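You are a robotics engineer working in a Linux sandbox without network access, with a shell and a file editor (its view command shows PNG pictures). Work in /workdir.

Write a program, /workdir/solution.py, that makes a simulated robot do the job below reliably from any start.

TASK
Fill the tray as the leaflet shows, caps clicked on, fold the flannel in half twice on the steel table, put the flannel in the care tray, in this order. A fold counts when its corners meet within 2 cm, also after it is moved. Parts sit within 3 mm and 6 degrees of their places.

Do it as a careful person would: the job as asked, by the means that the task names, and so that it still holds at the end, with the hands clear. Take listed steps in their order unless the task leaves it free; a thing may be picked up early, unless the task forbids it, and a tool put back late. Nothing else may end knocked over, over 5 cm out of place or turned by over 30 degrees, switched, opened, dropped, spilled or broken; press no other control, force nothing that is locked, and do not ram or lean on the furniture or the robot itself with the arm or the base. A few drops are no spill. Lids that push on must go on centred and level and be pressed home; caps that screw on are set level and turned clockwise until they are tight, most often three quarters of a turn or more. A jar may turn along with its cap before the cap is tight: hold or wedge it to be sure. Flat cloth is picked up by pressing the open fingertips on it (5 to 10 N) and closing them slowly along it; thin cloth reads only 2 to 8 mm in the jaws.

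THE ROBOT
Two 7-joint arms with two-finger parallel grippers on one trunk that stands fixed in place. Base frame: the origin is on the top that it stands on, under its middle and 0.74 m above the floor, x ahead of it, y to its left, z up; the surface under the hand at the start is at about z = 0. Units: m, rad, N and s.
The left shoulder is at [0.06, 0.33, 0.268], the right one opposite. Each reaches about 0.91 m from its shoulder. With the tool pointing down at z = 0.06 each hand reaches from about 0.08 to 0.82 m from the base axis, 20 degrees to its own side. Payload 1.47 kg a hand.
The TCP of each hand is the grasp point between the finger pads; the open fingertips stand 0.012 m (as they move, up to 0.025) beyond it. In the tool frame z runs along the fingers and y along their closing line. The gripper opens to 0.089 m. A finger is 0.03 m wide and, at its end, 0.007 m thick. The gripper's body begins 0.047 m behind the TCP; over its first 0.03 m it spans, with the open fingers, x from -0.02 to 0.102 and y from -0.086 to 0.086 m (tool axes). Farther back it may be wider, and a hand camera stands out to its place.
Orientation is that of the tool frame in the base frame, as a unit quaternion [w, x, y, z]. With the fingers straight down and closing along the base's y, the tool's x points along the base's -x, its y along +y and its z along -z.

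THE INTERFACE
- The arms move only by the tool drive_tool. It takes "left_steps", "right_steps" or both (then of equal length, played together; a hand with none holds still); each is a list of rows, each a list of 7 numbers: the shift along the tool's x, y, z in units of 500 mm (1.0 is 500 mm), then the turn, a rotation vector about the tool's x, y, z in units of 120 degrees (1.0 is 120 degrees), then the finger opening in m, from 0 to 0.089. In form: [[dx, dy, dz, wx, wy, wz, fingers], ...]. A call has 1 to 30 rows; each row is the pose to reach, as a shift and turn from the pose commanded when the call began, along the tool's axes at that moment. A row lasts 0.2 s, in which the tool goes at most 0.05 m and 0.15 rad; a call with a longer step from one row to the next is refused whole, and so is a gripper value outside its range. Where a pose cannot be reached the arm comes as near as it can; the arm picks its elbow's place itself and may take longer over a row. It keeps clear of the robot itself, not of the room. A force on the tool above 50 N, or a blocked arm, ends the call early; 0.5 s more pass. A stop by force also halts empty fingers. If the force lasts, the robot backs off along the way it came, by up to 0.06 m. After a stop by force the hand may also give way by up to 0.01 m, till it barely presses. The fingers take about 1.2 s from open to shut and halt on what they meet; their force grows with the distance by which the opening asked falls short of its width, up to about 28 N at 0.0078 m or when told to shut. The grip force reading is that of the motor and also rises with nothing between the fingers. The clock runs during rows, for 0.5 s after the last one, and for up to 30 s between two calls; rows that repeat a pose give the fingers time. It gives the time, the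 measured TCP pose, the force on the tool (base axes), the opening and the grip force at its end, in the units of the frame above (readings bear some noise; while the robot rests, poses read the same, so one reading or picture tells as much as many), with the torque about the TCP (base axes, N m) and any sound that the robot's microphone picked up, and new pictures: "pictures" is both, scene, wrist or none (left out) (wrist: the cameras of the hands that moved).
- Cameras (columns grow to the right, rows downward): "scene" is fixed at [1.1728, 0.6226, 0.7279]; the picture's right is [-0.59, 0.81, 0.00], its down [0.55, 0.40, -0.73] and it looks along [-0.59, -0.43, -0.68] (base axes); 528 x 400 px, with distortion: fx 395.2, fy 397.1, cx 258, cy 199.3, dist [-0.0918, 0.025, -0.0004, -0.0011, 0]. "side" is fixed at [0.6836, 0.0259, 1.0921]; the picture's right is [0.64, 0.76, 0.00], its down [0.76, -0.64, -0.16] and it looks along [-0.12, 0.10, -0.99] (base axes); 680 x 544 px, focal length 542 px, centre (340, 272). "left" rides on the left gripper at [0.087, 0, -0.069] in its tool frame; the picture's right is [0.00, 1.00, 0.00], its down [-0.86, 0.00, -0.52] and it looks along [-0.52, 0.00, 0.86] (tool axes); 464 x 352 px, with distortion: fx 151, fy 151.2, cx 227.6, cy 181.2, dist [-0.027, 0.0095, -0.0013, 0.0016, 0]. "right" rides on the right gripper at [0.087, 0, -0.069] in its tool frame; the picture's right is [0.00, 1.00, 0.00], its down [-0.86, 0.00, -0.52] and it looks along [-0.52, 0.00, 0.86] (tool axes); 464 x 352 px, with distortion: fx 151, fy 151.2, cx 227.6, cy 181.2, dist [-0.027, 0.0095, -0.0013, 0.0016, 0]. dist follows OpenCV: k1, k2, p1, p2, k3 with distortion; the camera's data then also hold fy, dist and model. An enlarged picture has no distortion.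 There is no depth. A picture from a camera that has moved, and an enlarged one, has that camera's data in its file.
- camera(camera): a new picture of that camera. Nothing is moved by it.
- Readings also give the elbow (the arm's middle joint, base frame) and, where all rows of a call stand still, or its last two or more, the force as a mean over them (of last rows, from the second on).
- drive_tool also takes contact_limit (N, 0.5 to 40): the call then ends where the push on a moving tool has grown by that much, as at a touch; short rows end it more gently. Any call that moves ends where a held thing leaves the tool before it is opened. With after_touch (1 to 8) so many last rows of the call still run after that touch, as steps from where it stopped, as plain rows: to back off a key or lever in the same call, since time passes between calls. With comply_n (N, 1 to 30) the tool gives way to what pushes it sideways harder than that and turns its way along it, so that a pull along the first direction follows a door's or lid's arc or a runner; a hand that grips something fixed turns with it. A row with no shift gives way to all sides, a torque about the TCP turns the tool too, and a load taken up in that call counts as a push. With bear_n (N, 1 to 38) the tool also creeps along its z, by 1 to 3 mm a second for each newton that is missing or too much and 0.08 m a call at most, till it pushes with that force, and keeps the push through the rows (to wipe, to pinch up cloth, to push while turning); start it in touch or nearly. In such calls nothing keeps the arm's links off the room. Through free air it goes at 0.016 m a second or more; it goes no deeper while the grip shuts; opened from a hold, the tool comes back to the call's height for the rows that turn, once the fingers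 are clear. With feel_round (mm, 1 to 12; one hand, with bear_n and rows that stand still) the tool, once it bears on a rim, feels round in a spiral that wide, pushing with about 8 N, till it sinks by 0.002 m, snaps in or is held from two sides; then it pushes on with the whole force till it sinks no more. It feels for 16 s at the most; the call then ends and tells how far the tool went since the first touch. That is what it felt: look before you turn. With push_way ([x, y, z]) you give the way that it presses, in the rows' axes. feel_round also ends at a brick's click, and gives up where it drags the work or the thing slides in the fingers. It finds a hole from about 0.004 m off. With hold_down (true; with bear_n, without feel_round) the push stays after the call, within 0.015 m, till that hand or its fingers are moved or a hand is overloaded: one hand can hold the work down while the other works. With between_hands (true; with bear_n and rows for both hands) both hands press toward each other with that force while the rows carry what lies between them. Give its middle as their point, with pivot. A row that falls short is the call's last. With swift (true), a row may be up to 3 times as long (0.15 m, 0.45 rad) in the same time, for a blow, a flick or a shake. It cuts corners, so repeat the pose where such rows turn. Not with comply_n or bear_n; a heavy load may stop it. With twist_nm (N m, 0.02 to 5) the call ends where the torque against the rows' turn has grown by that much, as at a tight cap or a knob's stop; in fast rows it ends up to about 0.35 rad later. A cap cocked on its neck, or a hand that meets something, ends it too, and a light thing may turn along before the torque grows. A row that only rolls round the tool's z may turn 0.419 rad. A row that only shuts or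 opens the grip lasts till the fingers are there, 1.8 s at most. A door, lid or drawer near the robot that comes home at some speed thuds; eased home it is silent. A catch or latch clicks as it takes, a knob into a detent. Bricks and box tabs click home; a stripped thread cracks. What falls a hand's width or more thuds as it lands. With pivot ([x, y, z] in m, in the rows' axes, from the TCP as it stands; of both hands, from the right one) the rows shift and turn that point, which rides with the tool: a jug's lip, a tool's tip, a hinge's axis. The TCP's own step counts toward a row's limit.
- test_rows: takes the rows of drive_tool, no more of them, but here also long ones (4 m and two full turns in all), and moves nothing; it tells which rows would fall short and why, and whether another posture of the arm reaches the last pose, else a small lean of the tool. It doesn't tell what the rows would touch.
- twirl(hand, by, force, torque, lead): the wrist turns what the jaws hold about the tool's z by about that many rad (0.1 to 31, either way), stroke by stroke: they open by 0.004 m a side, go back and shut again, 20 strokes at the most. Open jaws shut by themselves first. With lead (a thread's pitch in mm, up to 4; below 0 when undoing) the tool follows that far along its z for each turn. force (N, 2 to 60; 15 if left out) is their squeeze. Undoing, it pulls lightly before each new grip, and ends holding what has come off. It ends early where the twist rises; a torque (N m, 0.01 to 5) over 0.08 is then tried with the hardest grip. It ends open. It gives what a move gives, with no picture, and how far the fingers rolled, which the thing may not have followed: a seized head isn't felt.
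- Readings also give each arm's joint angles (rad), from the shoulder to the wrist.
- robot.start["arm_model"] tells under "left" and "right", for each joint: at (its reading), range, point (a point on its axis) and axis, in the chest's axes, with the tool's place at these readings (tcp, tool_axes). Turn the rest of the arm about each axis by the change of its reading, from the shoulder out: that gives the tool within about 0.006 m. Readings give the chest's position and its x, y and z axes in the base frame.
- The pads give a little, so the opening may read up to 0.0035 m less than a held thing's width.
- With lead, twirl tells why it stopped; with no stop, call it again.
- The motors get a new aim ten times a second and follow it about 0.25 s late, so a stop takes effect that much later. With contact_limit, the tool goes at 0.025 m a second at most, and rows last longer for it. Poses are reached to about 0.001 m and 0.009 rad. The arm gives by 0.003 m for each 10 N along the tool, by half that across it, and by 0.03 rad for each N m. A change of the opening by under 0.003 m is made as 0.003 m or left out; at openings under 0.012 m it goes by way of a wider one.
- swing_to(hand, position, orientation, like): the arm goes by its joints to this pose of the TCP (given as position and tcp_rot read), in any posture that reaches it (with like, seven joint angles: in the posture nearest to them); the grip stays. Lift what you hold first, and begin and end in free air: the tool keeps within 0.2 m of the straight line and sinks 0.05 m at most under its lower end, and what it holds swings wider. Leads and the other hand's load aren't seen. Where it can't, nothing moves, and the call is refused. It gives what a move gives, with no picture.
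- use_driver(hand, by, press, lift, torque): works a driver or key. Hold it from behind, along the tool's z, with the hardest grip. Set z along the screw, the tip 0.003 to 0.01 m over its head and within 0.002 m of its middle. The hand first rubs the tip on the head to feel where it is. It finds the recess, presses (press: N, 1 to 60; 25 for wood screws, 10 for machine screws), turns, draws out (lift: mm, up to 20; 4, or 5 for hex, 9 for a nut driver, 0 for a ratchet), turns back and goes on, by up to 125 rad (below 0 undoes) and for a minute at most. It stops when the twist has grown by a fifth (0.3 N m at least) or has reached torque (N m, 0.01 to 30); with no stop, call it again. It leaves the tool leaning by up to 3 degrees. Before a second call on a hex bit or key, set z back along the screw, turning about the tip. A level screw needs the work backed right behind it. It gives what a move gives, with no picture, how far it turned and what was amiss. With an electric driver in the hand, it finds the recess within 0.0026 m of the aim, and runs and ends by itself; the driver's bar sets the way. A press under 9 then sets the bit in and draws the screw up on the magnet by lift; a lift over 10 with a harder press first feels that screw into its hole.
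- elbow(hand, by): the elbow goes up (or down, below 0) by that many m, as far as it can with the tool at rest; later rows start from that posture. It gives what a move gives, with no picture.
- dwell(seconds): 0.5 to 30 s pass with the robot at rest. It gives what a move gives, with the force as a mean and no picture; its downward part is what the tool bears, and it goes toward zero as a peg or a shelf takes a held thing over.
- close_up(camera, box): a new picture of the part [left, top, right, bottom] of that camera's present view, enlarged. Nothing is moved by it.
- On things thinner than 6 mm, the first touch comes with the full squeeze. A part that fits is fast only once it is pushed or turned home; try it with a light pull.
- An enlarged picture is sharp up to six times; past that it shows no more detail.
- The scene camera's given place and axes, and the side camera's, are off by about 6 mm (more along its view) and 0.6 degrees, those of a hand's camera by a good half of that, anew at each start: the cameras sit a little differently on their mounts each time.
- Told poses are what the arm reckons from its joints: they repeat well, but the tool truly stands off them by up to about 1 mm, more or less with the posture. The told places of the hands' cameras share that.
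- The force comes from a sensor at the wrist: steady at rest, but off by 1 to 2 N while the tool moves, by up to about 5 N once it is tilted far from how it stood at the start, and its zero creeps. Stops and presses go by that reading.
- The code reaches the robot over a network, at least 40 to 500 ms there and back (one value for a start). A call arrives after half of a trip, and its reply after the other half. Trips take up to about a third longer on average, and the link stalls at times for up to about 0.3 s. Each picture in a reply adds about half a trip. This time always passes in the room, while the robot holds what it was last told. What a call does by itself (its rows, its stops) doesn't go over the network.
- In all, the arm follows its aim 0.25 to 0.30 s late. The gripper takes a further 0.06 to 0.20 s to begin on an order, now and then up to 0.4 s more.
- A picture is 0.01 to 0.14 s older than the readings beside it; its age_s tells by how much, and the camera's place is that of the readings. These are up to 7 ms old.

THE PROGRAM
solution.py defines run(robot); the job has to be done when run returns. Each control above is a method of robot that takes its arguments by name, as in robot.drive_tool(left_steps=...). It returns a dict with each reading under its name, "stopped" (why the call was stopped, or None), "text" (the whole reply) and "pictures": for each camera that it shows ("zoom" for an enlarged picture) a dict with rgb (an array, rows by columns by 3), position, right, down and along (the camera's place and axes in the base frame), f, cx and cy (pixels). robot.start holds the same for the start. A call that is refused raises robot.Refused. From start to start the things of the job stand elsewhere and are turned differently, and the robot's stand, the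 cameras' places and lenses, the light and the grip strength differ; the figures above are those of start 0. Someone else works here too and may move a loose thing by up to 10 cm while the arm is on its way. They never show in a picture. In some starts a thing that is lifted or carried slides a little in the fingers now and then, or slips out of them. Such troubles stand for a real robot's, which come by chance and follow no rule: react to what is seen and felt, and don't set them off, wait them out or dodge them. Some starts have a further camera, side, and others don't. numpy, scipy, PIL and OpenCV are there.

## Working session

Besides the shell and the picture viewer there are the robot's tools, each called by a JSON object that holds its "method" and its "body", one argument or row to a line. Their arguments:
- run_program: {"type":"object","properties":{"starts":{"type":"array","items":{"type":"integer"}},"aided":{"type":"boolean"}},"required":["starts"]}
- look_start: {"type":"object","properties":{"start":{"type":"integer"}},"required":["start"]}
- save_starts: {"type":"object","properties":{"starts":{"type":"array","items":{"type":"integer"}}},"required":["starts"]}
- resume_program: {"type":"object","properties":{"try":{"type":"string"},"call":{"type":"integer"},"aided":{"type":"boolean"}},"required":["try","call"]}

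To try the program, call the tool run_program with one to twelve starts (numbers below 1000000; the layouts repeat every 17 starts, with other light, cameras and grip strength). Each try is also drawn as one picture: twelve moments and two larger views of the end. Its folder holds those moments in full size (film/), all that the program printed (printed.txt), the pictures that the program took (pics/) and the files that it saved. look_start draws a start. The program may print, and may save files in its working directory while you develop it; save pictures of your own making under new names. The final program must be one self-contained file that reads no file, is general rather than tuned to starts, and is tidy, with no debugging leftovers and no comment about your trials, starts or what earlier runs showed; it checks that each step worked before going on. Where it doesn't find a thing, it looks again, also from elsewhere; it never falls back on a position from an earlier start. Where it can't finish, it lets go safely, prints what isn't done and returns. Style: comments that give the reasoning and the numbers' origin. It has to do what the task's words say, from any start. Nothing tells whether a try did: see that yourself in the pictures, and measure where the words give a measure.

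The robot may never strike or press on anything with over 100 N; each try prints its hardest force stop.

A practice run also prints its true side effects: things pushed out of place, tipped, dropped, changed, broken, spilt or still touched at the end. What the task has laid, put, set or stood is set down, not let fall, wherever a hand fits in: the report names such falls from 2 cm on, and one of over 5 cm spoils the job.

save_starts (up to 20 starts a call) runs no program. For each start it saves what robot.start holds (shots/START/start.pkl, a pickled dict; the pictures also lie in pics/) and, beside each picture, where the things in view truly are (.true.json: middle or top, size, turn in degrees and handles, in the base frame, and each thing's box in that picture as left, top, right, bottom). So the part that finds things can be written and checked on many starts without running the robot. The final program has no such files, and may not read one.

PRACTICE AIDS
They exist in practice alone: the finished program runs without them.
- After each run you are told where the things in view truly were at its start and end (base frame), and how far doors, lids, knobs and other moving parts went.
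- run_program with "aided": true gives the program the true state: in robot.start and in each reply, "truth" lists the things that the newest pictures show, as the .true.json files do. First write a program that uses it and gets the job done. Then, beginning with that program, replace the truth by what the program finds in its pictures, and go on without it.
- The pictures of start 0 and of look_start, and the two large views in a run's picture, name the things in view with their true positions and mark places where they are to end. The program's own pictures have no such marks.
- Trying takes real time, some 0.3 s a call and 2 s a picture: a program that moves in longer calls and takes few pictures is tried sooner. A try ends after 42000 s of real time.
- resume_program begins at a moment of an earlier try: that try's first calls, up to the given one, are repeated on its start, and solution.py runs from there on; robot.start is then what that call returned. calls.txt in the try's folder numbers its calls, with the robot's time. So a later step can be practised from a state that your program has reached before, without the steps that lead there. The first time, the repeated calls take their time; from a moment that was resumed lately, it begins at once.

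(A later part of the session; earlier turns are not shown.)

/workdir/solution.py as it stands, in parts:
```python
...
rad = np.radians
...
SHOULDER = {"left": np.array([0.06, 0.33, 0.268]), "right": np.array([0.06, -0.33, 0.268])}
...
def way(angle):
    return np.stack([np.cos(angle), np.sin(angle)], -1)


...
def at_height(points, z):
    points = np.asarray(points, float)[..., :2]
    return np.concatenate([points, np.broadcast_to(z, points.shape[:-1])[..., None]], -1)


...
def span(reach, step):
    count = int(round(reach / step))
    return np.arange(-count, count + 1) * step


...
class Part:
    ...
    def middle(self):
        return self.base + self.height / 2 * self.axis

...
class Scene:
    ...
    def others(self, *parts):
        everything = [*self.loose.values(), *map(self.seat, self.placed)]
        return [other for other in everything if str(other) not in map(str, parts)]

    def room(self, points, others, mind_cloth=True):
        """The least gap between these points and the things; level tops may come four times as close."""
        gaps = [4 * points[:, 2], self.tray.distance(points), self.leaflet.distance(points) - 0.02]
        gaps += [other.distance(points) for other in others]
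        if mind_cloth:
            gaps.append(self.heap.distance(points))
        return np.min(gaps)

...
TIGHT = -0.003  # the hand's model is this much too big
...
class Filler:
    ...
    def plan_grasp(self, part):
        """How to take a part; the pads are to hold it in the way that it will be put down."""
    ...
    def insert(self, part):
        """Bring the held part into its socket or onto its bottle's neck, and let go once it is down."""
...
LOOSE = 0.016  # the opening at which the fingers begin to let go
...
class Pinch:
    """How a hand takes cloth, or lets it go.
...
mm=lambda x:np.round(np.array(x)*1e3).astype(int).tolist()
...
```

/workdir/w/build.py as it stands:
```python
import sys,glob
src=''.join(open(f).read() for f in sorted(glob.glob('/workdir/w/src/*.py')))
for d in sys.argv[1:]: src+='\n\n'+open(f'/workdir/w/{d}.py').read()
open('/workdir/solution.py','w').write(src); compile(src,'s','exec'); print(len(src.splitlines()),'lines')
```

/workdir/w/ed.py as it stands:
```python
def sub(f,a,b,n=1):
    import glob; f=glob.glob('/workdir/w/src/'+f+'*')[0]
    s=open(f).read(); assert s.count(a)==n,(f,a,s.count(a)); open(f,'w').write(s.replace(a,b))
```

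```bash
cd /workdir/w; cat src/e_scout.py; sed -n 1,200p src/f_tray.py
```

```text
# ---------------------------------------------------------------- looking about

PARTS = [Part(colour, kind) for kind in ("bottle", "cap") for colour in SOCKET_X]
FALLEN = [-UP, *at_height(way(rad(np.arange(0, 360, 20))), 0)]
SURVEY_Z = 0.357  # over the leaflet's top
# Where the camera goes for a survey (degrees and distance from the shoulder): first, and if that fails.
STATIONS = (((-50, 0.55), (-15, 0.55), (20, 0.55)), ((25, 0.4), (5, 0.7), (-20, 0.38), (-60, 0.38)))
TILES = (0, 0, 0.625, 0.625), (0.375, 0, 1, 0.625)  # the part of a picture that the gripper leaves free


def evidence(match):
    """Outline points that match speak for a pose, and those that don't against it."""
    return np.sum(match - 0.2)


class Scout:
    """Carries the left hand's camera about and keeps the scene up to date."""

    def __init__(self, arms, eyes, scene, pilot):
        self.arms, self.eyes, self.scene, self.pilot = arms, eyes, scene, pilot
        self.shunned = []  # guesses that a close look has refuted
        self.options = []

    def station(self, xy, z, pitch=rad(18), opening=KEEP):
        """A pose at a height with the camera over a place, or as near as the arm gets."""
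        yaw, shoulder = azimuth("left", xy), SHOULDER["left"][:2]
        for distance in np.arange(max(np.linalg.norm(xy - shoulder), 0.35), 0.33, -0.02):
            axes = tool_axes(yaw, pitch)
            position = at_height(shoulder + distance * way(yaw) - (axes @ CAMERA_AT)[:2], z)
            if reachable("left", position, axes):
                break
        return np.array([*position, yaw, pitch, 0, opening])

    def survey(self, stations):
        views = []
        for turn, distance in stations:
            self.pilot.travel("left", self.station(SHOULDER["left"][:2] + distance * way(rad(turn)), SURVEY_Z, opening=WIDE))
            whole = self.eyes.whole()
            views += [whole, *(self.eyes.enlarged(np.tile(whole.size, 2) * tile) for tile in TILES)]
        return views

    def take_stock(self):
        """Find everything for the first time."""
        scene, views = self.scene, []
        for stations in STATIONS:
            views += self.survey(stations)
            scene.find_table(views[::3])
            if scene.find_leaflet(views[::3]) and scene.find_tray(views):
                break
        else:
            raise Trouble("the leaflet or the tray is not to be seen")
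        self.calibrate()
        for view in views:
            view.set_mount(self.eyes.mount)
        self.sort_out(views)

    def calibrate(self):
        """Find how the camera sits on its mount: seen from all sides, the rings must stay where they are."""
        tray, seen = self.scene.tray, []
        middle = tray.socket("white")
        for z, turn in ((0.24, -90), (0.24, 30), (0.24, 150), (0.145, 90), (0.145, -30), (0.145, -150)):
            self.pilot.travel("left", [*middle[:2], z, azimuth("left", middle) + rad(turn), 0, 0, WIDE])
            view = self.eyes.close([tray.socket(colour) for colour in SOCKET_X], 0.03)
            _, rough = tray.fitted([sight(view, tray.outline())], 0.015, 0.15)
            for colour in SOCKET_X:
                shift, _, match = fit([sight(view, rough.ring(colour))], 0.003)
                if match.sum() > 0.35 * len(rough.ring(colour)[0]):
                    seen.append((view, colour, view.project(rough.socket(colour) + shift)))
        if len(seen) < 15:
            raise Trouble("the tray's rings are not to be seen")

        def misses(guess):
            # The mount is off by about 3.5 mm and 0.35 degrees; a ring is found within 0.3 mm.
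            rows = [guess[:3] / 0.0035, guess[3:6] / 0.006]
            for view, colour, where in seen:
                view.set_mount(guess[:6])
                rows.append((view.project(Tray(guess[6:8], guess[8]).socket(colour)) - where) * view.pixel(middle) / 0.0003)
            return np.concatenate(rows)

        found = least_squares(misses, np.r_[np.zeros(6), tray.xy, tray.yaw], loss="soft_l1", x_scale=0.001).x
        self.eyes.mount, self.scene.tray = found[:6], Tray(found[6:8], found[8])

    def sort_out(self, views):
        """Find the flannel and the loose parts; what doesn't clearly stand may have fallen over."""
        scene = self.scene
        scene.find_cloth(views)
        scene.loose, self.shunned = {}, []
        wanted = [part for part in PARTS if str(part) not in map(str, scene.placed)]
        self.options = [option for part in wanted for option in scene.guesses(part, views, [UP])]
        scene.assign(self.options, 0.3, [])
        self.options += [option for part in wanted if str(part) not in scene.loose
                         for option in scene.guesses(part, views, [UP, *FALLEN])]
        scene.assign(self.options, 0.12, [])

    def find_tray(self):
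        for stations in STATIONS:
            views = self.survey(stations)
            if self.scene.find_tray(views):
                return views
        raise Trouble("the tray is not to be seen")

    def follow_tray(self, view, screens=()):
        """Keep up with the tray, which creeps when it is pressed; tells whether it is still about there."""
        scene = self.scene
        screens = [*scene.others(), *screens]
        for reach in (0.007, 0.015):
            sights = [scene.seat(part).sight(view, [scene.tray, *screens]) for part in scene.placed]
            match, tray = scene.tray.fitted([sight(view, scene.tray.outline(), screens), *sights], reach, 0.2)
            # In its place it matches by 0.23 or more, elsewhere by about 0.1.
            if match > 0.2:
                scene.tray = tray
                return True
            view = self.eyes.close(at_height(scene.tray.xy, DECK_Z), 0.18)
        return False

    def recognise(self, guesses, views, reach, freely=False):
        """A part as these close views show it near one of the guesses, on the table or freely in space; or None."""
        screens = [self.scene.tray, self.scene.heap, *self.scene.others(*guesses)]
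        options = []
        for guess in guesses:
            moves = ((np.eye(3), np.linalg.svd(guess.axis[None])[2][1:]) if freely
                     else (FLAT, () if abs(guess.axis[2]) > 0.7 else [UP]))
            _, guess = guess.fitted(views, reach, screens, *moves)
            match, guess = guess.fitted(views, 0.002, screens, *moves)
            options.append((evidence(match), match.sum() / (len(match) + 5), guess))
        _, match, guess = best(options)
        tint = guess.tint(views, screens)
        # In a dim picture the colour makes up for faint edges.  This sum is over 0.34 for a true pose, under 0.3 beside it.
        return guess if match + 0.15 * tint > 0.31 and tint > 0.3 and guess.steady else None

    def inspect(self, part):
        """Look at a guess from three sides, and find how the part stands or lies there."""
        views = []
        for turn in (-120, 0, 120):
            xy = part.middle[:2] + 0.09 * way(azimuth("left", part.middle) + rad(turn))
            pose = self.station(xy, TRAVEL_Z + 0.01, opening=WIDE)
            if self.scene.room(pose[:3] + hand_points(WIDE) @ tool_axes(*pose[3:6]).T, [], False) > 0:
                self.pilot.travel("left", pose)
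                views.append(self.eyes.close(part.middle, 0.07))
        if not views:
            return None
        fits = [replace(part, axis=axis, base=part.middle - part.height / 2 * axis).fitted(
            views, 0.024, [self.scene.tray, self.scene.heap], np.eye(3), finest=0.0015) for axis in (UP, *FALLEN)]
        # A cap is about as high as it is wide, so only a fine fit tells its axis.
        guesses = [guess for _, guess in sorted(fits, key=lambda option: -evidence(option[0]))[:3]]
        found = self.recognise(guesses + [guess.flipped() for guess in guesses], views, 0.006, True)
        return found if found and found.middle[2] > min(found.radius, found.height / 2) - 0.005 else None

    def search(self, part):
        """Make sure of a part whose place is in doubt, trying one guess after the other."""
        scene = self.scene
        for stations in (None, *STATIONS[::-1]):
            if stations:
                self.sort_out(self.survey(stations))
            for _ in range(3):
                if str(part) not in scene.loose:
                    break
                found = self.inspect(scene.loose[str(part)])
                if found:
                    scene.loose[str(part)] = found
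                    return
                self.shunned.append(scene.loose.pop(str(part)))
                scene.assign(self.options, 0.12, self.shunned)
        raise Trouble("it is not to be seen")

# ---------------------------------------------------------------- filling the tray

WRIST_TURN = rad(160)  # the last joint turns 175 degrees each way
SQUEEZE = 0.008  # asking this much under a width gives the whole grip force
PAD = 0.015  # half a finger's width
TIGHT = -0.003  # the hand's model is this much too big
FAR, LEANING = 0.78, rad(35)  # this far from the shoulder, a part may have to be fetched with the hand pitched farther
STEEPEST, FLATTEST = rad(-25), rad(76)  # beyond these pitches the camera or the wrist meets the table


@dataclass
class Stance:
    """A pose of the left hand at a part; the hand comes down aside of it by that vector."""
    position: np.ndarray
    yaw: float
    pitch: float
    merit: float = 0.0
    opening: float = KEEP
    room: float = 0.0
    aside: np.ndarray = field(default_factory=lambda: np.zeros(3))

    def pose(self, shift=0.0, opening=KEEP):
        return [*(self.position + shift), self.yaw, self.pitch, 0, opening]


def stances_round(point, in_tool, pitch, turns=span(WRIST_TURN, rad(5))):
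    """The stances, all round, that bring a point of the tool frame to this point."""
    return [Stance(point - tool_axes(yaw, pitch) @ in_tool, yaw, pitch, -0.01 * abs(pitch))
            for yaw in azimuth("left", point) + turns]


class Filler:
    """Puts the bottles in their sockets and the caps on the bottles, with the left hand."""

    def __init__(self, arms, eyes, scene, pilot, scout):
        self.arms, self.eyes, self.scene, self.pilot, self.scout = arms, eyes, scene, pilot, scout
        self.hold = None  # the held part, with its base and axis in the tool frame

    def fill(self):
        """Bottles first, then caps.  After a setback the others go first, which also makes room."""
        scene = self.scene
        # Working outward, the camera looks over sockets that are still empty.
        outward = way(scene.tray.yaw) @ way(azimuth("left", scene.tray.socket("white")))
        setbacks = dict.fromkeys(sorted(PARTS, key=lambda part: outward * SOCKET_X[part.colour]), 0)
        upset = False
        while setbacks:
            part = min(setbacks, key=lambda part: (part.kind, setbacks[part]))
            if setbacks[part] > 4:
                raise Trouble(f"the {part} could not be placed")
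            try:
                if upset:
                    self.free_hand()
                    self.scout.sort_out(self.scout.find_tray())
                    upset = False
                self.bring(part, setbacks[part])
                del setbacks[part]
            except Trouble as trouble:
                print(f"Setback with the {part}: {trouble}")
                setbacks[part] += 1
                upset = True

    def bring(self, part, again):
        """Put a part in its place; again counts the setbacks with it, and each of them asks for more room."""
        scene, name = self.scene, str(part)
        self.arms.heard.clear()
        if not (again and self.is_home(part)):
            if again or name not in scene.loose or not scene.loose[name].upright:
                self.scout.search(part)
            # What has fallen may need nudges, a move to a roomy place and up to two quarter turns.
            for _ in range(7):
                if again and self.plan_grasp(scene.loose[name]).room < TIGHT + 0.002 * (again - 1):
                    self.nudge(name)
                elif self.pick(name).upright and self.upright_pitch() < LEANING:
                    break
                else:
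                    self.set_down()
                self.scout.search(part)
            else:
                raise Trouble("it will not stand up in the clear")
            self.insert(part)
            if not self.is_home(part, self.arms.pose("left")[3:5]):
                raise Trouble("it is not in its place")
        scene.loose.pop(name, None)
        scene.placed.append(part)

    def choose(self, part, stances, openings, ignore=(), mind_cloth=True):
        """The best of these stances at a part, with the best of these openings."""
        others = self.scene.others(part, *ignore)
        foot, now = circle(part.base, part.radius)[0][::4], self.arms.pose("left")[3]
        options = []
        for stance in stances:
            axes, toward = tool_axes(stance.yaw, stance.pitch), azimuth("left", stance.position)
            yaw = nearest_turn(stance.yaw, toward)
            if abs(yaw - toward) > WRIST_TURN or not all(reachable("left", stance.position + z * UP, axes) for z in (0, 0.12)):
                continue
            screened = hidden(foot, stance.position + axes @ CAMERA_AT + 0.03 * UP, others).mean()
            for opening in openings:
                room = self.scene.room(stance.position + hand_points(opening) @ axes.T, others, mind_cloth)
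                # Room counts up to 12 mm; a wide opening, a clear view and a short turn count for less.
                merit = (stance.merit + min(room, 0.012) + 0.4 * opening - 0.004 * screened
                         - 0.0005 * (abs(yaw - now) + abs(yaw - toward)))
                options.append((merit - (room < 0), replace(stance, yaw=yaw, opening=opening, room=room)))
        if not options:
            raise Trouble("its place is out of reach")
        return best(options)[1]

    def plan_grasp(self, part):
        """How to take a part; the pads are to hold it in the way that it will be put down."""
        scene, tip = self.scene, tip_length(2 * part.radius)
        openings = 2 * (part.radius + np.array([0.011, 0.007, 0.004]))
        # A bottle is taken high enough for the fingertips to stay over the deck, a cap just over its rim.
        grip = DECK_Z - SEAT_Z + 0.009 if part.kind == "bottle" else 0.004
        stances = []
        if part.upright:
            far = np.linalg.norm(part.base[:2] - SHOULDER["left"][:2]) > FAR
            for pitch in rad([0, 10, 20, 30] + [45, 55] * bool(far)):
                # A leaning finger has a lower corner, and the part is taken toward that corner.
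                on_tips = np.array([-PAD * np.sin(pitch), 0, tip - 0.004 * (pitch > LEANING)])
                stances += stances_round(part.base + (grip + 0.009 * np.sin(pitch)) * UP, on_tips, pitch)
        else:
            # Pitching the hand up turns whatever points to the camera's side upward.  Only a
            # grasp that leans the other way leaves enough pitch for a quarter turn.
            lying = part.axis[2] > -0.7
            length, depth = (part.height / 2, part.radius) if lying else (part.radius, part.height / 2)
            yaws = heading(part.axis) + rad(np.add.outer([0, 180], [-8, 0, 8])) if lying else span(np.pi, rad(10))
            for yaw in yaws.ravel():
                forward = not lying or way(yaw) @ part.axis[:2] > 0
                for pitch in rad([-20, -15, 0, 15, 30]):
                    point = part.middle + at_height((max(grip, PAD + 0.002) - length) * forward * way(yaw),
                                                    0.0015 + PAD * abs(np.sin(pitch)) - depth)
                    skew = abs(across(way(yaw)) @ part.axis[:2])
                    stances.append(Stance(point - tip * tool_axes(yaw, pitch)[:, 2], yaw, pitch,
                                          0.015 * (forward and pitch < 0) - 0.03 * skew - 0.002 * abs(pitch)))
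        on_table = part.upright and part.base[2] < 0.003
        stance = self.choose(part, stances, openings, mind_cloth=on_table)
        cloth = scene.heap.data[scene.heap.query_ball_point(part.base[:2], 0.06)]
        if stance.room < 0 and on_table and len(cloth):
            # The flannel's edge lies over it: reach in under that from the side, with the pads' edges.
            away = at_height(unit(part.base[:2] - cloth.mean(0)), 0)
            stances = [replace(stance, position=stance.position + 0.006 * away, aside=0.035 * away,
                               merit=stance.merit + 0.005 * way(stance.yaw) @ away[:2])
                       for stance in stances if abs(way(stance.yaw) @ away[:2]) > 0.98]
            stance = self.choose(part, stances, openings[1:], mind_cloth=False)
        return stance

    def nudge(self, name):
        """Drag a part, with the fingertips astride it, from where they cannot get round it."""
        scene, part = self.scene, self.scene.loose[name]
        core = at_height(np.linspace(part.base, part.top, 3), max(part.middle[2], 0.02))
        shift = max(at_height(0.04 * way(span(np.pi, rad(15))), 0), key=lambda shift: sum(
            scene.room(core + share * shift, scene.others(part)) for share in (0.3, 0.6, 1)))
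        crown = part.middle + (part.radius if abs(part.axis[2]) < 0.7 else part.height / 2) * UP
        stances = [replace(stance, merit=stance.merit + 0.005 * abs(way(stance.yaw) @ part.axis[:2]))
                   for pitch in rad([0, -15, 15, 30])
                   for stance in stances_round(crown, np.array([0, 0, tip_length(0)]), pitch)]
        stance = self.choose(part, stances, [part.radius], mind_cloth=False)
        if stance.room < TIGHT - 0.01:
            raise Trouble("there is no room for the hand")
        self.pilot.travel("left", stance.pose(0.015 * UP, stance.opening))
        self.sink(0.025, 3)
        self.sink(0.001, 4)
        self.arms.to("left", stance.position + shift, step=0.005, contact_limit=8)
        scene.loose[name] = part.moved((self.arms.position("left") - stance.position) * [1, 1, 0])

    def confirm(self, part, *rivals):
        """Look at the part under the hand once more, for it may have been moved."""
        view = self.eyes.close([part.base, part.top], 0.03)
        seen = self.scout.recognise([part, *rivals], [view], 0.014)
        if seen is None:
            raise Trouble("it is not as it was seen")
        self.scene.loose[str(part)] = seen
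        return seen

    def pick(self, name):
        """Take a loose part, and give it as it stood or lay."""
        arms, scene = self.arms, self.scene
        for _ in range(3):
            part = scene.loose[name]
            stance = self.plan_grasp(part)
            if stance.room < TIGHT:
                raise Trouble("there is no room for the hand")
            # The fingertips wait over the tallest loose thing.
            tallest = max(DECK_Z, *(max(other.top[2], other.base[2], 2 * other.radius) for other in scene.loose.values()))
            hover = stance.aside + max(tallest + 0.04 - stance.position[2], 0.02) * UP
            self.pilot.travel("left", stance.pose(hover, stance.opening), then=[stance.pose()])
            seen = self.confirm(part, part.flipped())
            if np.linalg.norm(seen.middle - part.middle) < 0.005 and seen.axis @ part.axis > 0:
                break
        else:
            raise Trouble("it does not keep still")
        stance.position = stance.position + seen.middle - part.middle
        arms.move({"left": [stance.pose(shift) for shift in (hover, stance.aside, 0)]}, step=0.005, contact_limit=6)
        if np.linalg.norm(arms.position("left") - stance.position) > 0.004:
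            raise Trouble("the hand met something")
        part, seen = seen, self.confirm(seen)
        shift = seen.middle - part.middle
        if abs(shift[:2] @ across(way(stance.yaw))) > 0.006:
            raise Trouble("it has moved")
        if np.linalg.norm(shift) > 0.002:
```

```bash
cd /workdir/w; sed -n 200,400p src/f_tray.py; cat src/g_shape.py src/z_run.py
```

```text
        if np.linalg.norm(shift) > 0.002:
            arms.move({"left": [stance.pose(shift)]}, step=0.005, contact_limit=6)
        arms.fingers(["left"], 2 * part.radius - SQUEEZE)
        axes = arms.axes("left")
        # The pads bring the part to their middle.
        self.hold = replace(part, base=(seen.base - arms.position("left")) @ axes * [1, 0, 1],
                            axis=unit(seen.axis @ axes * [1, 0, 1]))
        del scene.loose[name]
        if not self.holding():
            raise Trouble("the fingers did not get it")
        if stance.aside.any():
            arms.move({"left": [stance.pose(stance.aside + 0.002 * UP)]}, step=0.01)
        return seen

    def holding(self):
        return self.hold is not None and abs(self.arms.width("left") - 2 * self.hold.radius) < 0.005

    def carried(self):
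        axes = self.arms.axes("left")
        return replace(self.hold, base=self.arms.position("left") + axes @ self.hold.base, axis=axes @ self.hold.axis)

    def upright_pitch(self):
        """The pitch at which the held part stands upright."""
        return np.arctan2(self.hold.axis[0], -self.hold.axis[2])

    def carry(self, stance, rise):
        """Take the held part to this height over a stance, slowly and no higher than the things on the way ask."""
        ends = [circle(end, self.hold.radius, self.hold.axis)[0][::4] for end in (self.hold.base, self.hold.top)]
        body = np.concatenate([hand_points(2 * self.hold.radius), *ends])
        arms, goal, pitch = self.arms, stance.pose(rise * UP), self.arms.pose("left")[4]
        if abs(stance.pitch - pitch) > rad(10) or max(pitch, stance.pitch) > LEANING:
            return self.pilot.travel("left", goal, TRAVEL_Z + 0.03, [stance.pose()], step=0.03)
        self.pilot.ease("left", self.pilot.route("left", goal, 0) + [stance.pose()])
        path = arms.rows({"left": self.pilot.route("left", goal, 0)}, 0.01)["left"]
        needs = []
        for pose in path:
            points = at_height(pose, 0) + body @ tool_axes(*pose[3:6]).T
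            # It stays 1 cm over any cap, found or not.
            needs.append(next((z for z in np.arange(0.036 - points[:, 2].min(), 0.2, 0.01)
                               if self.scene.room(points + (z - 0.01) * UP, self.scene.others()) > 0.012), 0.2))
        needs[0], needs[-1] = max(needs[0], arms.position("left")[2]), goal[2]
        # It rises by 1 cm for each cm of its way, and is up 3 cm early.
        ahead = np.abs(np.subtract.outer(*[np.arange(len(path))] * 2))
        path[:, 2] = np.max(needs - 0.01 * np.maximum(ahead - 3, 0), 1)
        arms.move({"left": [*path[:-1:3], path[-1], goal]}, 0.032)

    def check_hold(self, *points):
        """See how the part sits in the fingers now; it can slide and tip between the pads."""
        part, position, axes = self.carried(), self.arms.position("left"), self.arms.axes("left")
        view = self.eyes.close([part.base, part.top, *points], 0.035)
        match, seen = part.slid(view, 0.006, [self.scene.tray], axes)
        if match < 0.32:
            match, seen = best([(match, seen), part.slid(view, 0.016, [self.scene.tray], axes)])
        if match < 0.24 or not self.holding():
            raise Trouble("it is not to be seen in the fingers")
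        self.hold = replace(seen, base=(seen.base - position) @ axes, axis=seen.axis @ axes)
        return view

    def sink(self, depth, force, step=0.002):
        """Straight down by up to this depth, till the push reaches the force."""
        return self.arms.to("left", z=self.arms.position("left")[2] - depth, step=step, contact_limit=force)

    def let_go(self, opening):
        self.arms.fingers(["left"], opening)
        self.hold = None
        self.arms.to("left", z=self.arms.position("left")[2] + 0.03, step=0.015)

    def insert(self, part):
        """Bring the held part into its socket or onto its bottle's neck, and let go once it is down."""
        arms, scene = self.arms, self.scene
        bottle = Part(part.colour, "bottle")
        depth = DECK_Z - SEAT_Z if part.kind == "bottle" else bottle.height - SIZES[part.colour][3]
        # A cap that is on its neck rests 3 mm high till it is pressed.
        slack = depth / 2 if part.kind == "bottle" else 0.0048
        for attempt in range(5):
            seat = scene.seat(part)
            stances = stances_round(seat.base, self.hold.base, self.upright_pitch())
            stance = self.choose(seat, stances, [2 * part.radius + 0.01], [bottle], mind_cloth=False)
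            if stance.room < TIGHT:
                raise Trouble("there is no room for the hand")
            self.carry(stance, depth + 0.02)
            view = self.check_hold(scene.tray.socket(part.colour))
            held = self.carried()
            if not self.scout.follow_tray(view, [held]):
                self.scout.find_tray()
                continue
            if held.axis[2] < np.cos(rad(2.5)):
                continue
            # Socket and neck leave about 1 mm of play, so both ends are taken from the same picture.
            screens = [held, *scene.others(bottle)]
            mouth = (sight(view, scene.tray.ring(part.colour), screens) if part.kind == "bottle"
                     else scene.seat(bottle).sight(view, [scene.tray, *screens]))
            goal = scene.seat(part).base + fit([mouth], 0.003)[0]
            for _ in range(2):
                target = arms.position("left") + goal + (depth + 0.003) * UP - self.carried().base
                arms.to("left", target, target[2], step=0.02)
            # A firmer push takes it over the mouth's edge.  Feeling round drags the tray, and comes last.
            for force, feel in ((4, False), (10, False), (6, True))[:2 if attempt < 2 else 3]:
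                if feel:
                    arms.call("drive_tool", left_steps=[[0, 0, 0, 0, 0, 0, arms.opening["left"]]] * 5, bear_n=8,
                              feel_round=3, push_way=(-UP @ arms.axes("left")).tolist())
                self.sink(max(self.carried().base[2] - goal[2], 0) + 0.002, force)
                if self.holding() and self.carried().base[2] - goal[2] < slack:
                    return self.let_go(stance.opening)
        raise Trouble("it does not go in")

    def is_home(self, part, turn=None):
        """Whether the part is seen in its place and, if it is a cap, is or gets clicked on."""
        scene = self.scene
        seat = scene.seat(part)
        # From straight above, a ring would pass for a bottle's shoulder.
        pose = self.scout.station(seat.base[:2] + 0.09 * across(way(scene.tray.yaw)), TRAVEL_Z + 0.01)
        if turn is not None:
            pose = [*self.arms.position("left")[:2], TRAVEL_Z + 0.01, *turn, 0, KEEP]
        self.pilot.travel("left", pose)
        view = self.eyes.close(seat.middle, 0.09)
        self.scout.follow_tray(view, [seat])
        screens = [scene.tray, *scene.others(part, Part(part.colour, "bottle"))]
        match, seen = scene.seat(part).fitted([view], 0.004, screens, np.eye(3))
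        top = view.sample(view.colours[part.colour if part.kind == "cap" else "white"], circle(seen.top, 0.004)[0])
        if match.mean() < 0.28 or min(seen.tint([view], screens), top.mean()) < 0.3:
            return False
        return part.kind == "bottle" or "snap" in self.arms.heard or self.press(scene.seat(part))

    def press(self, cap):
        """Press a cap home with the shut fingertips, for between the pads it would only slide."""
        arms = self.arms
        stances = [stance for pitch in rad([0, 10, 20]) for stance in
                   stances_round(cap.top, np.array([-PAD * (pitch > 0), 0, tip_length(0)]), pitch)]
        stance = self.choose(cap, stances, [0.0], [Part(cap.colour, "bottle")], mind_cloth=False)
        arms.fingers(["left"], 0)
        self.pilot.travel("left", stance.pose(0.008 * UP))
        for force in (33, 40, 40, 0):
            self.sink(0.02, 3)
            proud = arms.position("left")[2] - stance.position[2]
            # A bare neck is 8 mm lower than a cap.  The arm gives by 12 mm under 40 N.
            if proud > -0.004 and force:
                self.sink(0.02, force)
            arms.move({"left": [stance.pose(0.008 * UP)]}, step=0.02)
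            if proud < -0.004 or "snap" in arms.heard:
                return proud > -0.004
        if proud > 0.002:
            raise Trouble("it does not click")
        return True

    def set_down(self):
        """Put the held part on a roomy spot of the table, as nearly upright as the hand can turn it."""
        arms, scene = self.arms, self.scene
        arms.to("left", z=max(arms.position("left")[2], TRAVEL_Z + 0.02), step=0.03)
        self.check_hold()
        part = self.hold
        pitches = nearest_turn(self.upright_pitch() + rad(np.array([0, -90, 90, 180])), 0)
        # A part that is let go at a lean of 8 degrees rights itself.
        pitch = next(np.clip(pitch, STEEPEST, FLATTEST) for pitch in pitches if STEEPEST < pitch < FLATTEST + rad(8))
        lean = abs(np.cos(pitch - self.upright_pitch()))
        opening = 2 * part.radius + 0.016
        # Its middle comes down to this height, or the last few mm short of it where a finger is lower.
        height = max(lean * part.height / 2 + (1 - lean) * part.radius,
                     ((part.middle - hand_points(opening)) @ tool_axes(0, pitch)[2]).max() - 0.002)
        # From the side, the wrist keeps its usual bend however far the hand is pitched.
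        turns, stances = rad(np.array([-120, -100, -80, 80, 100, 120])), []
        for distance, turn in grid(np.arange(0.34, 0.7, 0.03), rad(np.arange(-70, 40, 4))):
            xy = SHOULDER["left"][:2] + distance * way(turn)
            # To take it from any side again, the camera needs 0.12 of room.
            room = min(scene.room(at_height([xy], 0.031), scene.others()), scene.tray.distance(at_height(xy, 0.02)), 0.12)
            if scene.table.to_own(xy)[1] > 0.09 and scene.leaflet.to_own(xy)[1] < -0.08 and not scene.ground(xy) and room > 0.055:
                for stance in stances_round(at_height(xy, height + 0.003), part.middle, pitch, turns):
                    # The wrist, too, is to stay well off the leaflet, the mast and the other arm.
                    wrist = stance.position - 0.3 * tool_axes(stance.yaw, pitch)[:, 2]
                    if scene.leaflet.to_own(wrist)[1] < -0.1 and scene.table.to_own(wrist)[0] > 0.1:
                        stances.append(replace(stance, merit=0.1 * room - 0.02 * abs(distance - 0.5)))
        stance = self.choose(self.carried(), stances, [opening])
        if stance.room < TIGHT:
            raise Trouble("there is no room to put it down")
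        self.carry(stance, 0.015)
        self.check_hold()
        self.sink(self.carried().middle[2] - height + 0.003, 3)
        scene.loose[str(part)] = self.carried()
        self.let_go(stance.opening)

    def free_hand(self):
        """After a setback, put down what the hand still holds."""
        arms = self.arms
        if self.holding():
            self.set_down()
        else:
            self.let_go(min(max(arms.opening["left"], arms.width("left") + 0.01), WIDE))
        arms.to("left", z=max(arms.position("left")[2], TRAVEL_Z))
        arms.fingers(["left"], WIDE)


# ---------------------------------------------------------------- the flannel's shape

SIDE = 0.3  # of the spread flannel's outline, as measured
STRIDE = 0.002
MEET = 0.0225  # the corners have to meet within 2 cm; in the pictures that reads 2.5 mm more
# By the number of folds: the outline's length and width, the least and most that a side may be over that,
# and how blunt a corner may be.  Corners that miss each other by 2 cm make a side 1 cm longer.
NEAT = {0: ((SIDE, SIDE), -0.012, 0.015, 0.009),
        1: ((SIDE, 0.148), -0.018, 0.016, 0.012),
        2: ((0.148, 0.148), -0.016, 0.022, 0.015)}


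class Shape:
    """The flannel's outline on a level plane, as points that run round it to the left."""

    def __init__(self, view, image, xy, z):
        self.view = view
        steps = span(0.3, 0.001)
        cells = at_height(xy + grid(steps, steps).reshape(len(steps), -1, 2), z)
        shown = view.shows(cells)
        patch = largest_patch((view.sample(image, cells) > 0.5) & shown, 3)
        if patch.sum() < 1000:
            raise Trouble("the flannel is not to be seen")
        self.whole = not (maximum_filter(patch, 7) & ~shown).any()
        contour = cv2.findContours(patch.astype(np.uint8), cv2.RETR_EXTERNAL, cv2.CHAIN_APPROX_NONE)[0][0]
        self.area = cv2.contourArea(contour) * 1e-6
        points = gaussian_filter(cells[contour[:, 0, 1], contour[:, 0, 0], :2], (1.5, 0), mode="wrap")
        lengths = np.cumsum(np.linalg.norm(points - np.roll(points, 1, 0), axis=1))
        self.points = np.transpose([np.interp(np.arange(0, lengths[-1], STRIDE), lengths, values, period=lengths[-1])
                                    for values in points.T])
        self.middle = (self.points.min(0) + self.points.max(0)) / 2

    def chords(self, reach):
        """From each point, the ways to the points this far back and ahead along the outline."""
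        return [unit(np.roll(self.points, side * round(reach / STRIDE), 0) - self.points) for side in (1, -1)]

    def bend(self, reach):
        """How far the outline turns left at each point, taken over this reach."""
        back, ahead = self.chords(reach)
        return nearest_turn(heading(ahead.T) - heading(-back.T), 0)

    def inward(self, index):
        """The way that halves the corner at a point."""
        back, ahead = self.chords(0.03)
        return heading(across(ahead[index] - back[index]))

    @cached_property
    def tips(self):
        """By its point's number, how much each tip looks like a true corner (1) and not like a fold's end."""
        bends = [self.bend(reach) for reach in (0.012, 0.025, 0.05)]
        likeness = np.mean([np.minimum(bend / rad(full), 1) for bend, full in zip(bends, (70, 80, 90))], 0)
        peaks = (bends[1] == maximum_filter(bends[1], 25, mode="wrap")) & (bends[1] > rad(35))
        return {index: likeness[index] for index in np.flatnonzero(peaks)}

    def run(self, first, second):
        """The numbers of the points from one to another."""
        return np.arange(first, first + (second - first) % len(self.points)) % len(self.points)

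    def edge_likeness(self, first, second):
        """The outline from one corner to the next is a little shorter than a side, and has no tip in it: 0 at best."""
        run = self.run(first, second)
        # The weights are fitted to heaps whose true corners were known.
        bulge = self.bend(0.025)[run[12:-12]].max(initial=rad(15)) - rad(15)
        stretch = max(np.linalg.norm(self.points[first] - self.points[second]) - SIDE - 0.005, 0)
        return -5.5 * abs(len(run) * STRIDE - 0.29) - 3.5 * stretch - 0.4 * bulge

    def corners(self, yaw):
        """Where its four sides meet, round to the left from the hind right corner as seen along this heading."""
        turn = nearest_turn(rad(cv2.minAreaRect(self.points.astype(np.float32))[2]), yaw, np.pi / 2)
        ends = np.argmax(self.points @ Frame(np.zeros(2), turn).to_base(SQUARE).T, 0)
        lines = []
        for first, second in zip(ends, np.roll(ends, -1)):
            side = self.points[np.append(self.run(first, second), [second] * 2)]
            dx, dy, x, y = cv2.fitLine(side.astype(np.float32), cv2.DIST_L1, 0, 1e-4, 1e-3).ravel()
            lines.append([-dy, dx, dy * x - dx * y])
        meets = np.cross(np.roll(lines, 1, 0), lines)
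        return meets[:, :2] / np.where(meets[:, 2:] == 0, 1e-9, meets[:, 2:])

    def sides(self, yaw):
        corners = self.corners(yaw)
        return np.linalg.norm(np.roll(corners, -1, 0) - corners, axis=1)

    def is_folded(self, folds, yaw):
        """Whether it is the rectangle that so many neat folds make, the first of them along this heading."""
        size, least, most, blunt = NEAT[folds]
        excess = self.sides(yaw) - np.tile(size, 2)
        # A dog-ear shows as an outline that falls short of a corner.
        return least < excess.min() and excess.max() < most and cdist(self.corners(yaw), self.points).min(1).max() < blunt

    def hem(self, corner, outward, aside, z, clear, least):
        """How far in from a corner the top layer ends: there the shadow under its edge begins."""
        inward, side = np.arange(0.075, -0.008, -0.0005), np.arange(0, 0.025, 0.001)
        shade, steps = np.log(self.view.rgb + 8).mean(2), 0
        for slant in span(0.2, 0.05):
            cells = corner - np.add.outer(inward, slant * side)[..., None] * outward - np.outer(clear + side, aside)
            steps = np.maximum(steps, np.abs(gaussian_filter(self.view.sample(shade, at_height(cells, z)).mean(1), 2, order=1)))
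        first = np.argmax(np.append(steps[:-1] > least, True))
        return max(inward[first + steps[first:first + 8].argmax()], 0)

    def mismatch(self, yaw, z, covered=None):
        """Of the twice folded flannel, how far the corners lie apart; the top one is at this height.

        Corners that the top layer hides count only if covered tells where they are.
        """
        corners = self.corners(yaw)
        outward = unit(corners[0] + corners[3] - corners[1] - corners[2])
        aside = across(outward)
        # The weave makes steps of 0.008 in the shade, the layer's end 0.04 and its side 0.02.
        short = self.hem(corners[0], outward, aside, z, 0.017, 0.022)
        narrow = self.hem(corners[0], aside, outward, z, short + 0.006, 0.014)
        ways = (self.points - corners[0]) @ np.array([outward, aside]).T + [short, narrow]
        # The outline rounds the corners off by 1.5 mm.
        seen = np.linalg.norm(ways[(ways > [-0.003, -0.012]).all(1)], axis=1).max(initial=0) + 0.0015
        if covered is None:
            return seen
        # An upper half that reaches too far also hides the layers' offsets, which come to 1 cm more.
        return max(seen, np.linalg.norm(corners[0] - short * outward - narrow * aside - covered),
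                   np.linalg.norm(corners[0] - covered) + 0.01)


# ---------------------------------------------------------------- the job


def run(robot):
    arms, scene = Arms(robot), Scene()
    eyes, pilot = Eyes(arms), Pilot(arms, scene)
    scout = Scout(arms, eyes, scene, pilot)
    filler, folder = (worker(arms, eyes, scene, pilot, scout) for worker in (Filler, Folder))
    try:
        arms.move({"left": [[KEEP, KEEP, SURVEY_Z + 0.02, KEEP, KEEP, KEEP, WIDE]],
                   "right": [[KEEP, KEEP, ASIDE["right"][2], KEEP, KEEP, KEEP, KEEP]]})
        arms.move({"right": [ASIDE["right"]]})
        scout.take_stock()
        filler.fill()
        folder.fold_and_stow()
        print("Done: the tray is filled and the folded flannel lies in it.")
    except Trouble as trouble:
        undone = [f"placing the {part}" for part in PARTS if part not in scene.placed]
        print(f"Stopped: {trouble}.  Not done: {', '.join(undone + ['folding and stowing the flannel'])}.")
        with suppress(Trouble):
            filler.free_hand() if filler.hold else folder.put_back()
        with suppress(Trouble):
            if filler.holding():
                # With no better place for it, the part is let down where it is.
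                filler.sink(arms.position("left")[2], 3, 0.005)
                filler.let_go(WIDE)
```

```bash
cd /workdir/w; cat ed.py; cat > /tmp/e.py <<'E'
import sys; sys.path.insert(0,'/workdir/w')
from ed import sub
sub('h_', '''            # The inner layer's end falls out 55 mm beyond the fingers, and the outer one's 48 mm.
            landing = Pinch(end - 0.053 * ahead - 0.069 * aside, yaw, 0.075, -ahead, least=LOOSE)''',
'''            # The inner layer's end falls out 55 mm beyond the fingers, and the outer one's 48 mm.
            # Both are laid 2 mm inside the long edge, for they creep toward it on the way to the tray.
            landing = Pinch(end - 0.051 * ahead - 0.072 * aside, yaw, 0.075, -ahead, least=LOOSE)''')
sub('g_', '''        # The weights are fitted to heaps whose true corners were known.
''', '''        # A misfit of 4 cm in length weighs as much as 6 cm of stretch or a bulge of 30 degrees.
''')
sub('f_', '''                if again and self.plan_grasp(scene.loose[name]).room < TIGHT + 0.002 * (again - 1):
''', '''                if again and not self.can_grasp(scene.loose[name], TIGHT + 0.002 * (again - 1)):
''')
sub('f_', '''    def nudge(self, name):
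        """Drag a part, with the fingertips astride it, from where they cannot get round it."""
        scene, part = self.scene, self.scene.loose[name]
        core = at_height(np.linspace(part.base, part.top, 3), max(part.middle[2], 0.02))
        shift = max(at_height(0.04 * way(span(np.pi, rad(15))), 0), key=lambda shift: sum(
            scene.room(core + share * shift, scene.others(part)) for share in (0.3, 0.6, 1)))
''', '''    def can_grasp(self, part, room):
        """Whether a grasp is within reach and has this much room."""
        with suppress(Trouble):
            return self.plan_grasp(part).room >= room
        return False

    def nudge(self, name):
        """Drag a part, with the fingertips astride it, from where they cannot get round it."""
        scene, part = self.scene, self.scene.loose[name]
        core = at_height(np.linspace(part.base, part.top, 3), max(part.middle[2], 0.02))

        def merit(shift):
            # Up to 0.66 from the shoulder, the hand gets at a lying part whichever way that points.
            beyond = np.linalg.norm((part.middle + shift - SHOULDER["left"])[:2]) - 0.66
            return sum(scene.room(core + share * shift, scene.others(part)) for share in (0.3, 0.6, 1)) - max(beyond, 0)

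        shift = max(at_height(0.04 * way(span(np.pi, rad(15))), 0), key=merit)
''')
sub('z_', '''    except Trouble as trouble:
        undone''', '''    except Exception as trouble:
        # Whatever ends the job early, nothing is to stay in the hands.
        undone''')
E
python3 /tmp/e.py; cat fk.sh; python3 build.py; grep -n "Exception" ../solution.py
```

```text
def sub(f,a,b,n=1):
    import glob; f=glob.glob('/workdir/w/src/'+f+'*')[0]
    s=open(f).read(); assert s.count(a)==n,(f,a,s.count(a)); open(f,'w').write(s.replace(a,b))
# usage: fk.sh PDROP layout...
p=$1; shift; printf "%s\n" "$@" | xargs -P2 -I{} sh -c "OMP_NUM_THREADS=1 timeout 500 python3 /workdir/w/fake.py {} {} $p > /tmp/fk_{}.txt 2>&1"; for k in "$@"; do uniq /tmp/fk_$k.txt | tail -${N:-12} | cut -c1-170; done
2127 lines
68:class Trouble(Exception):
2117:    except Exception as trouble:
```

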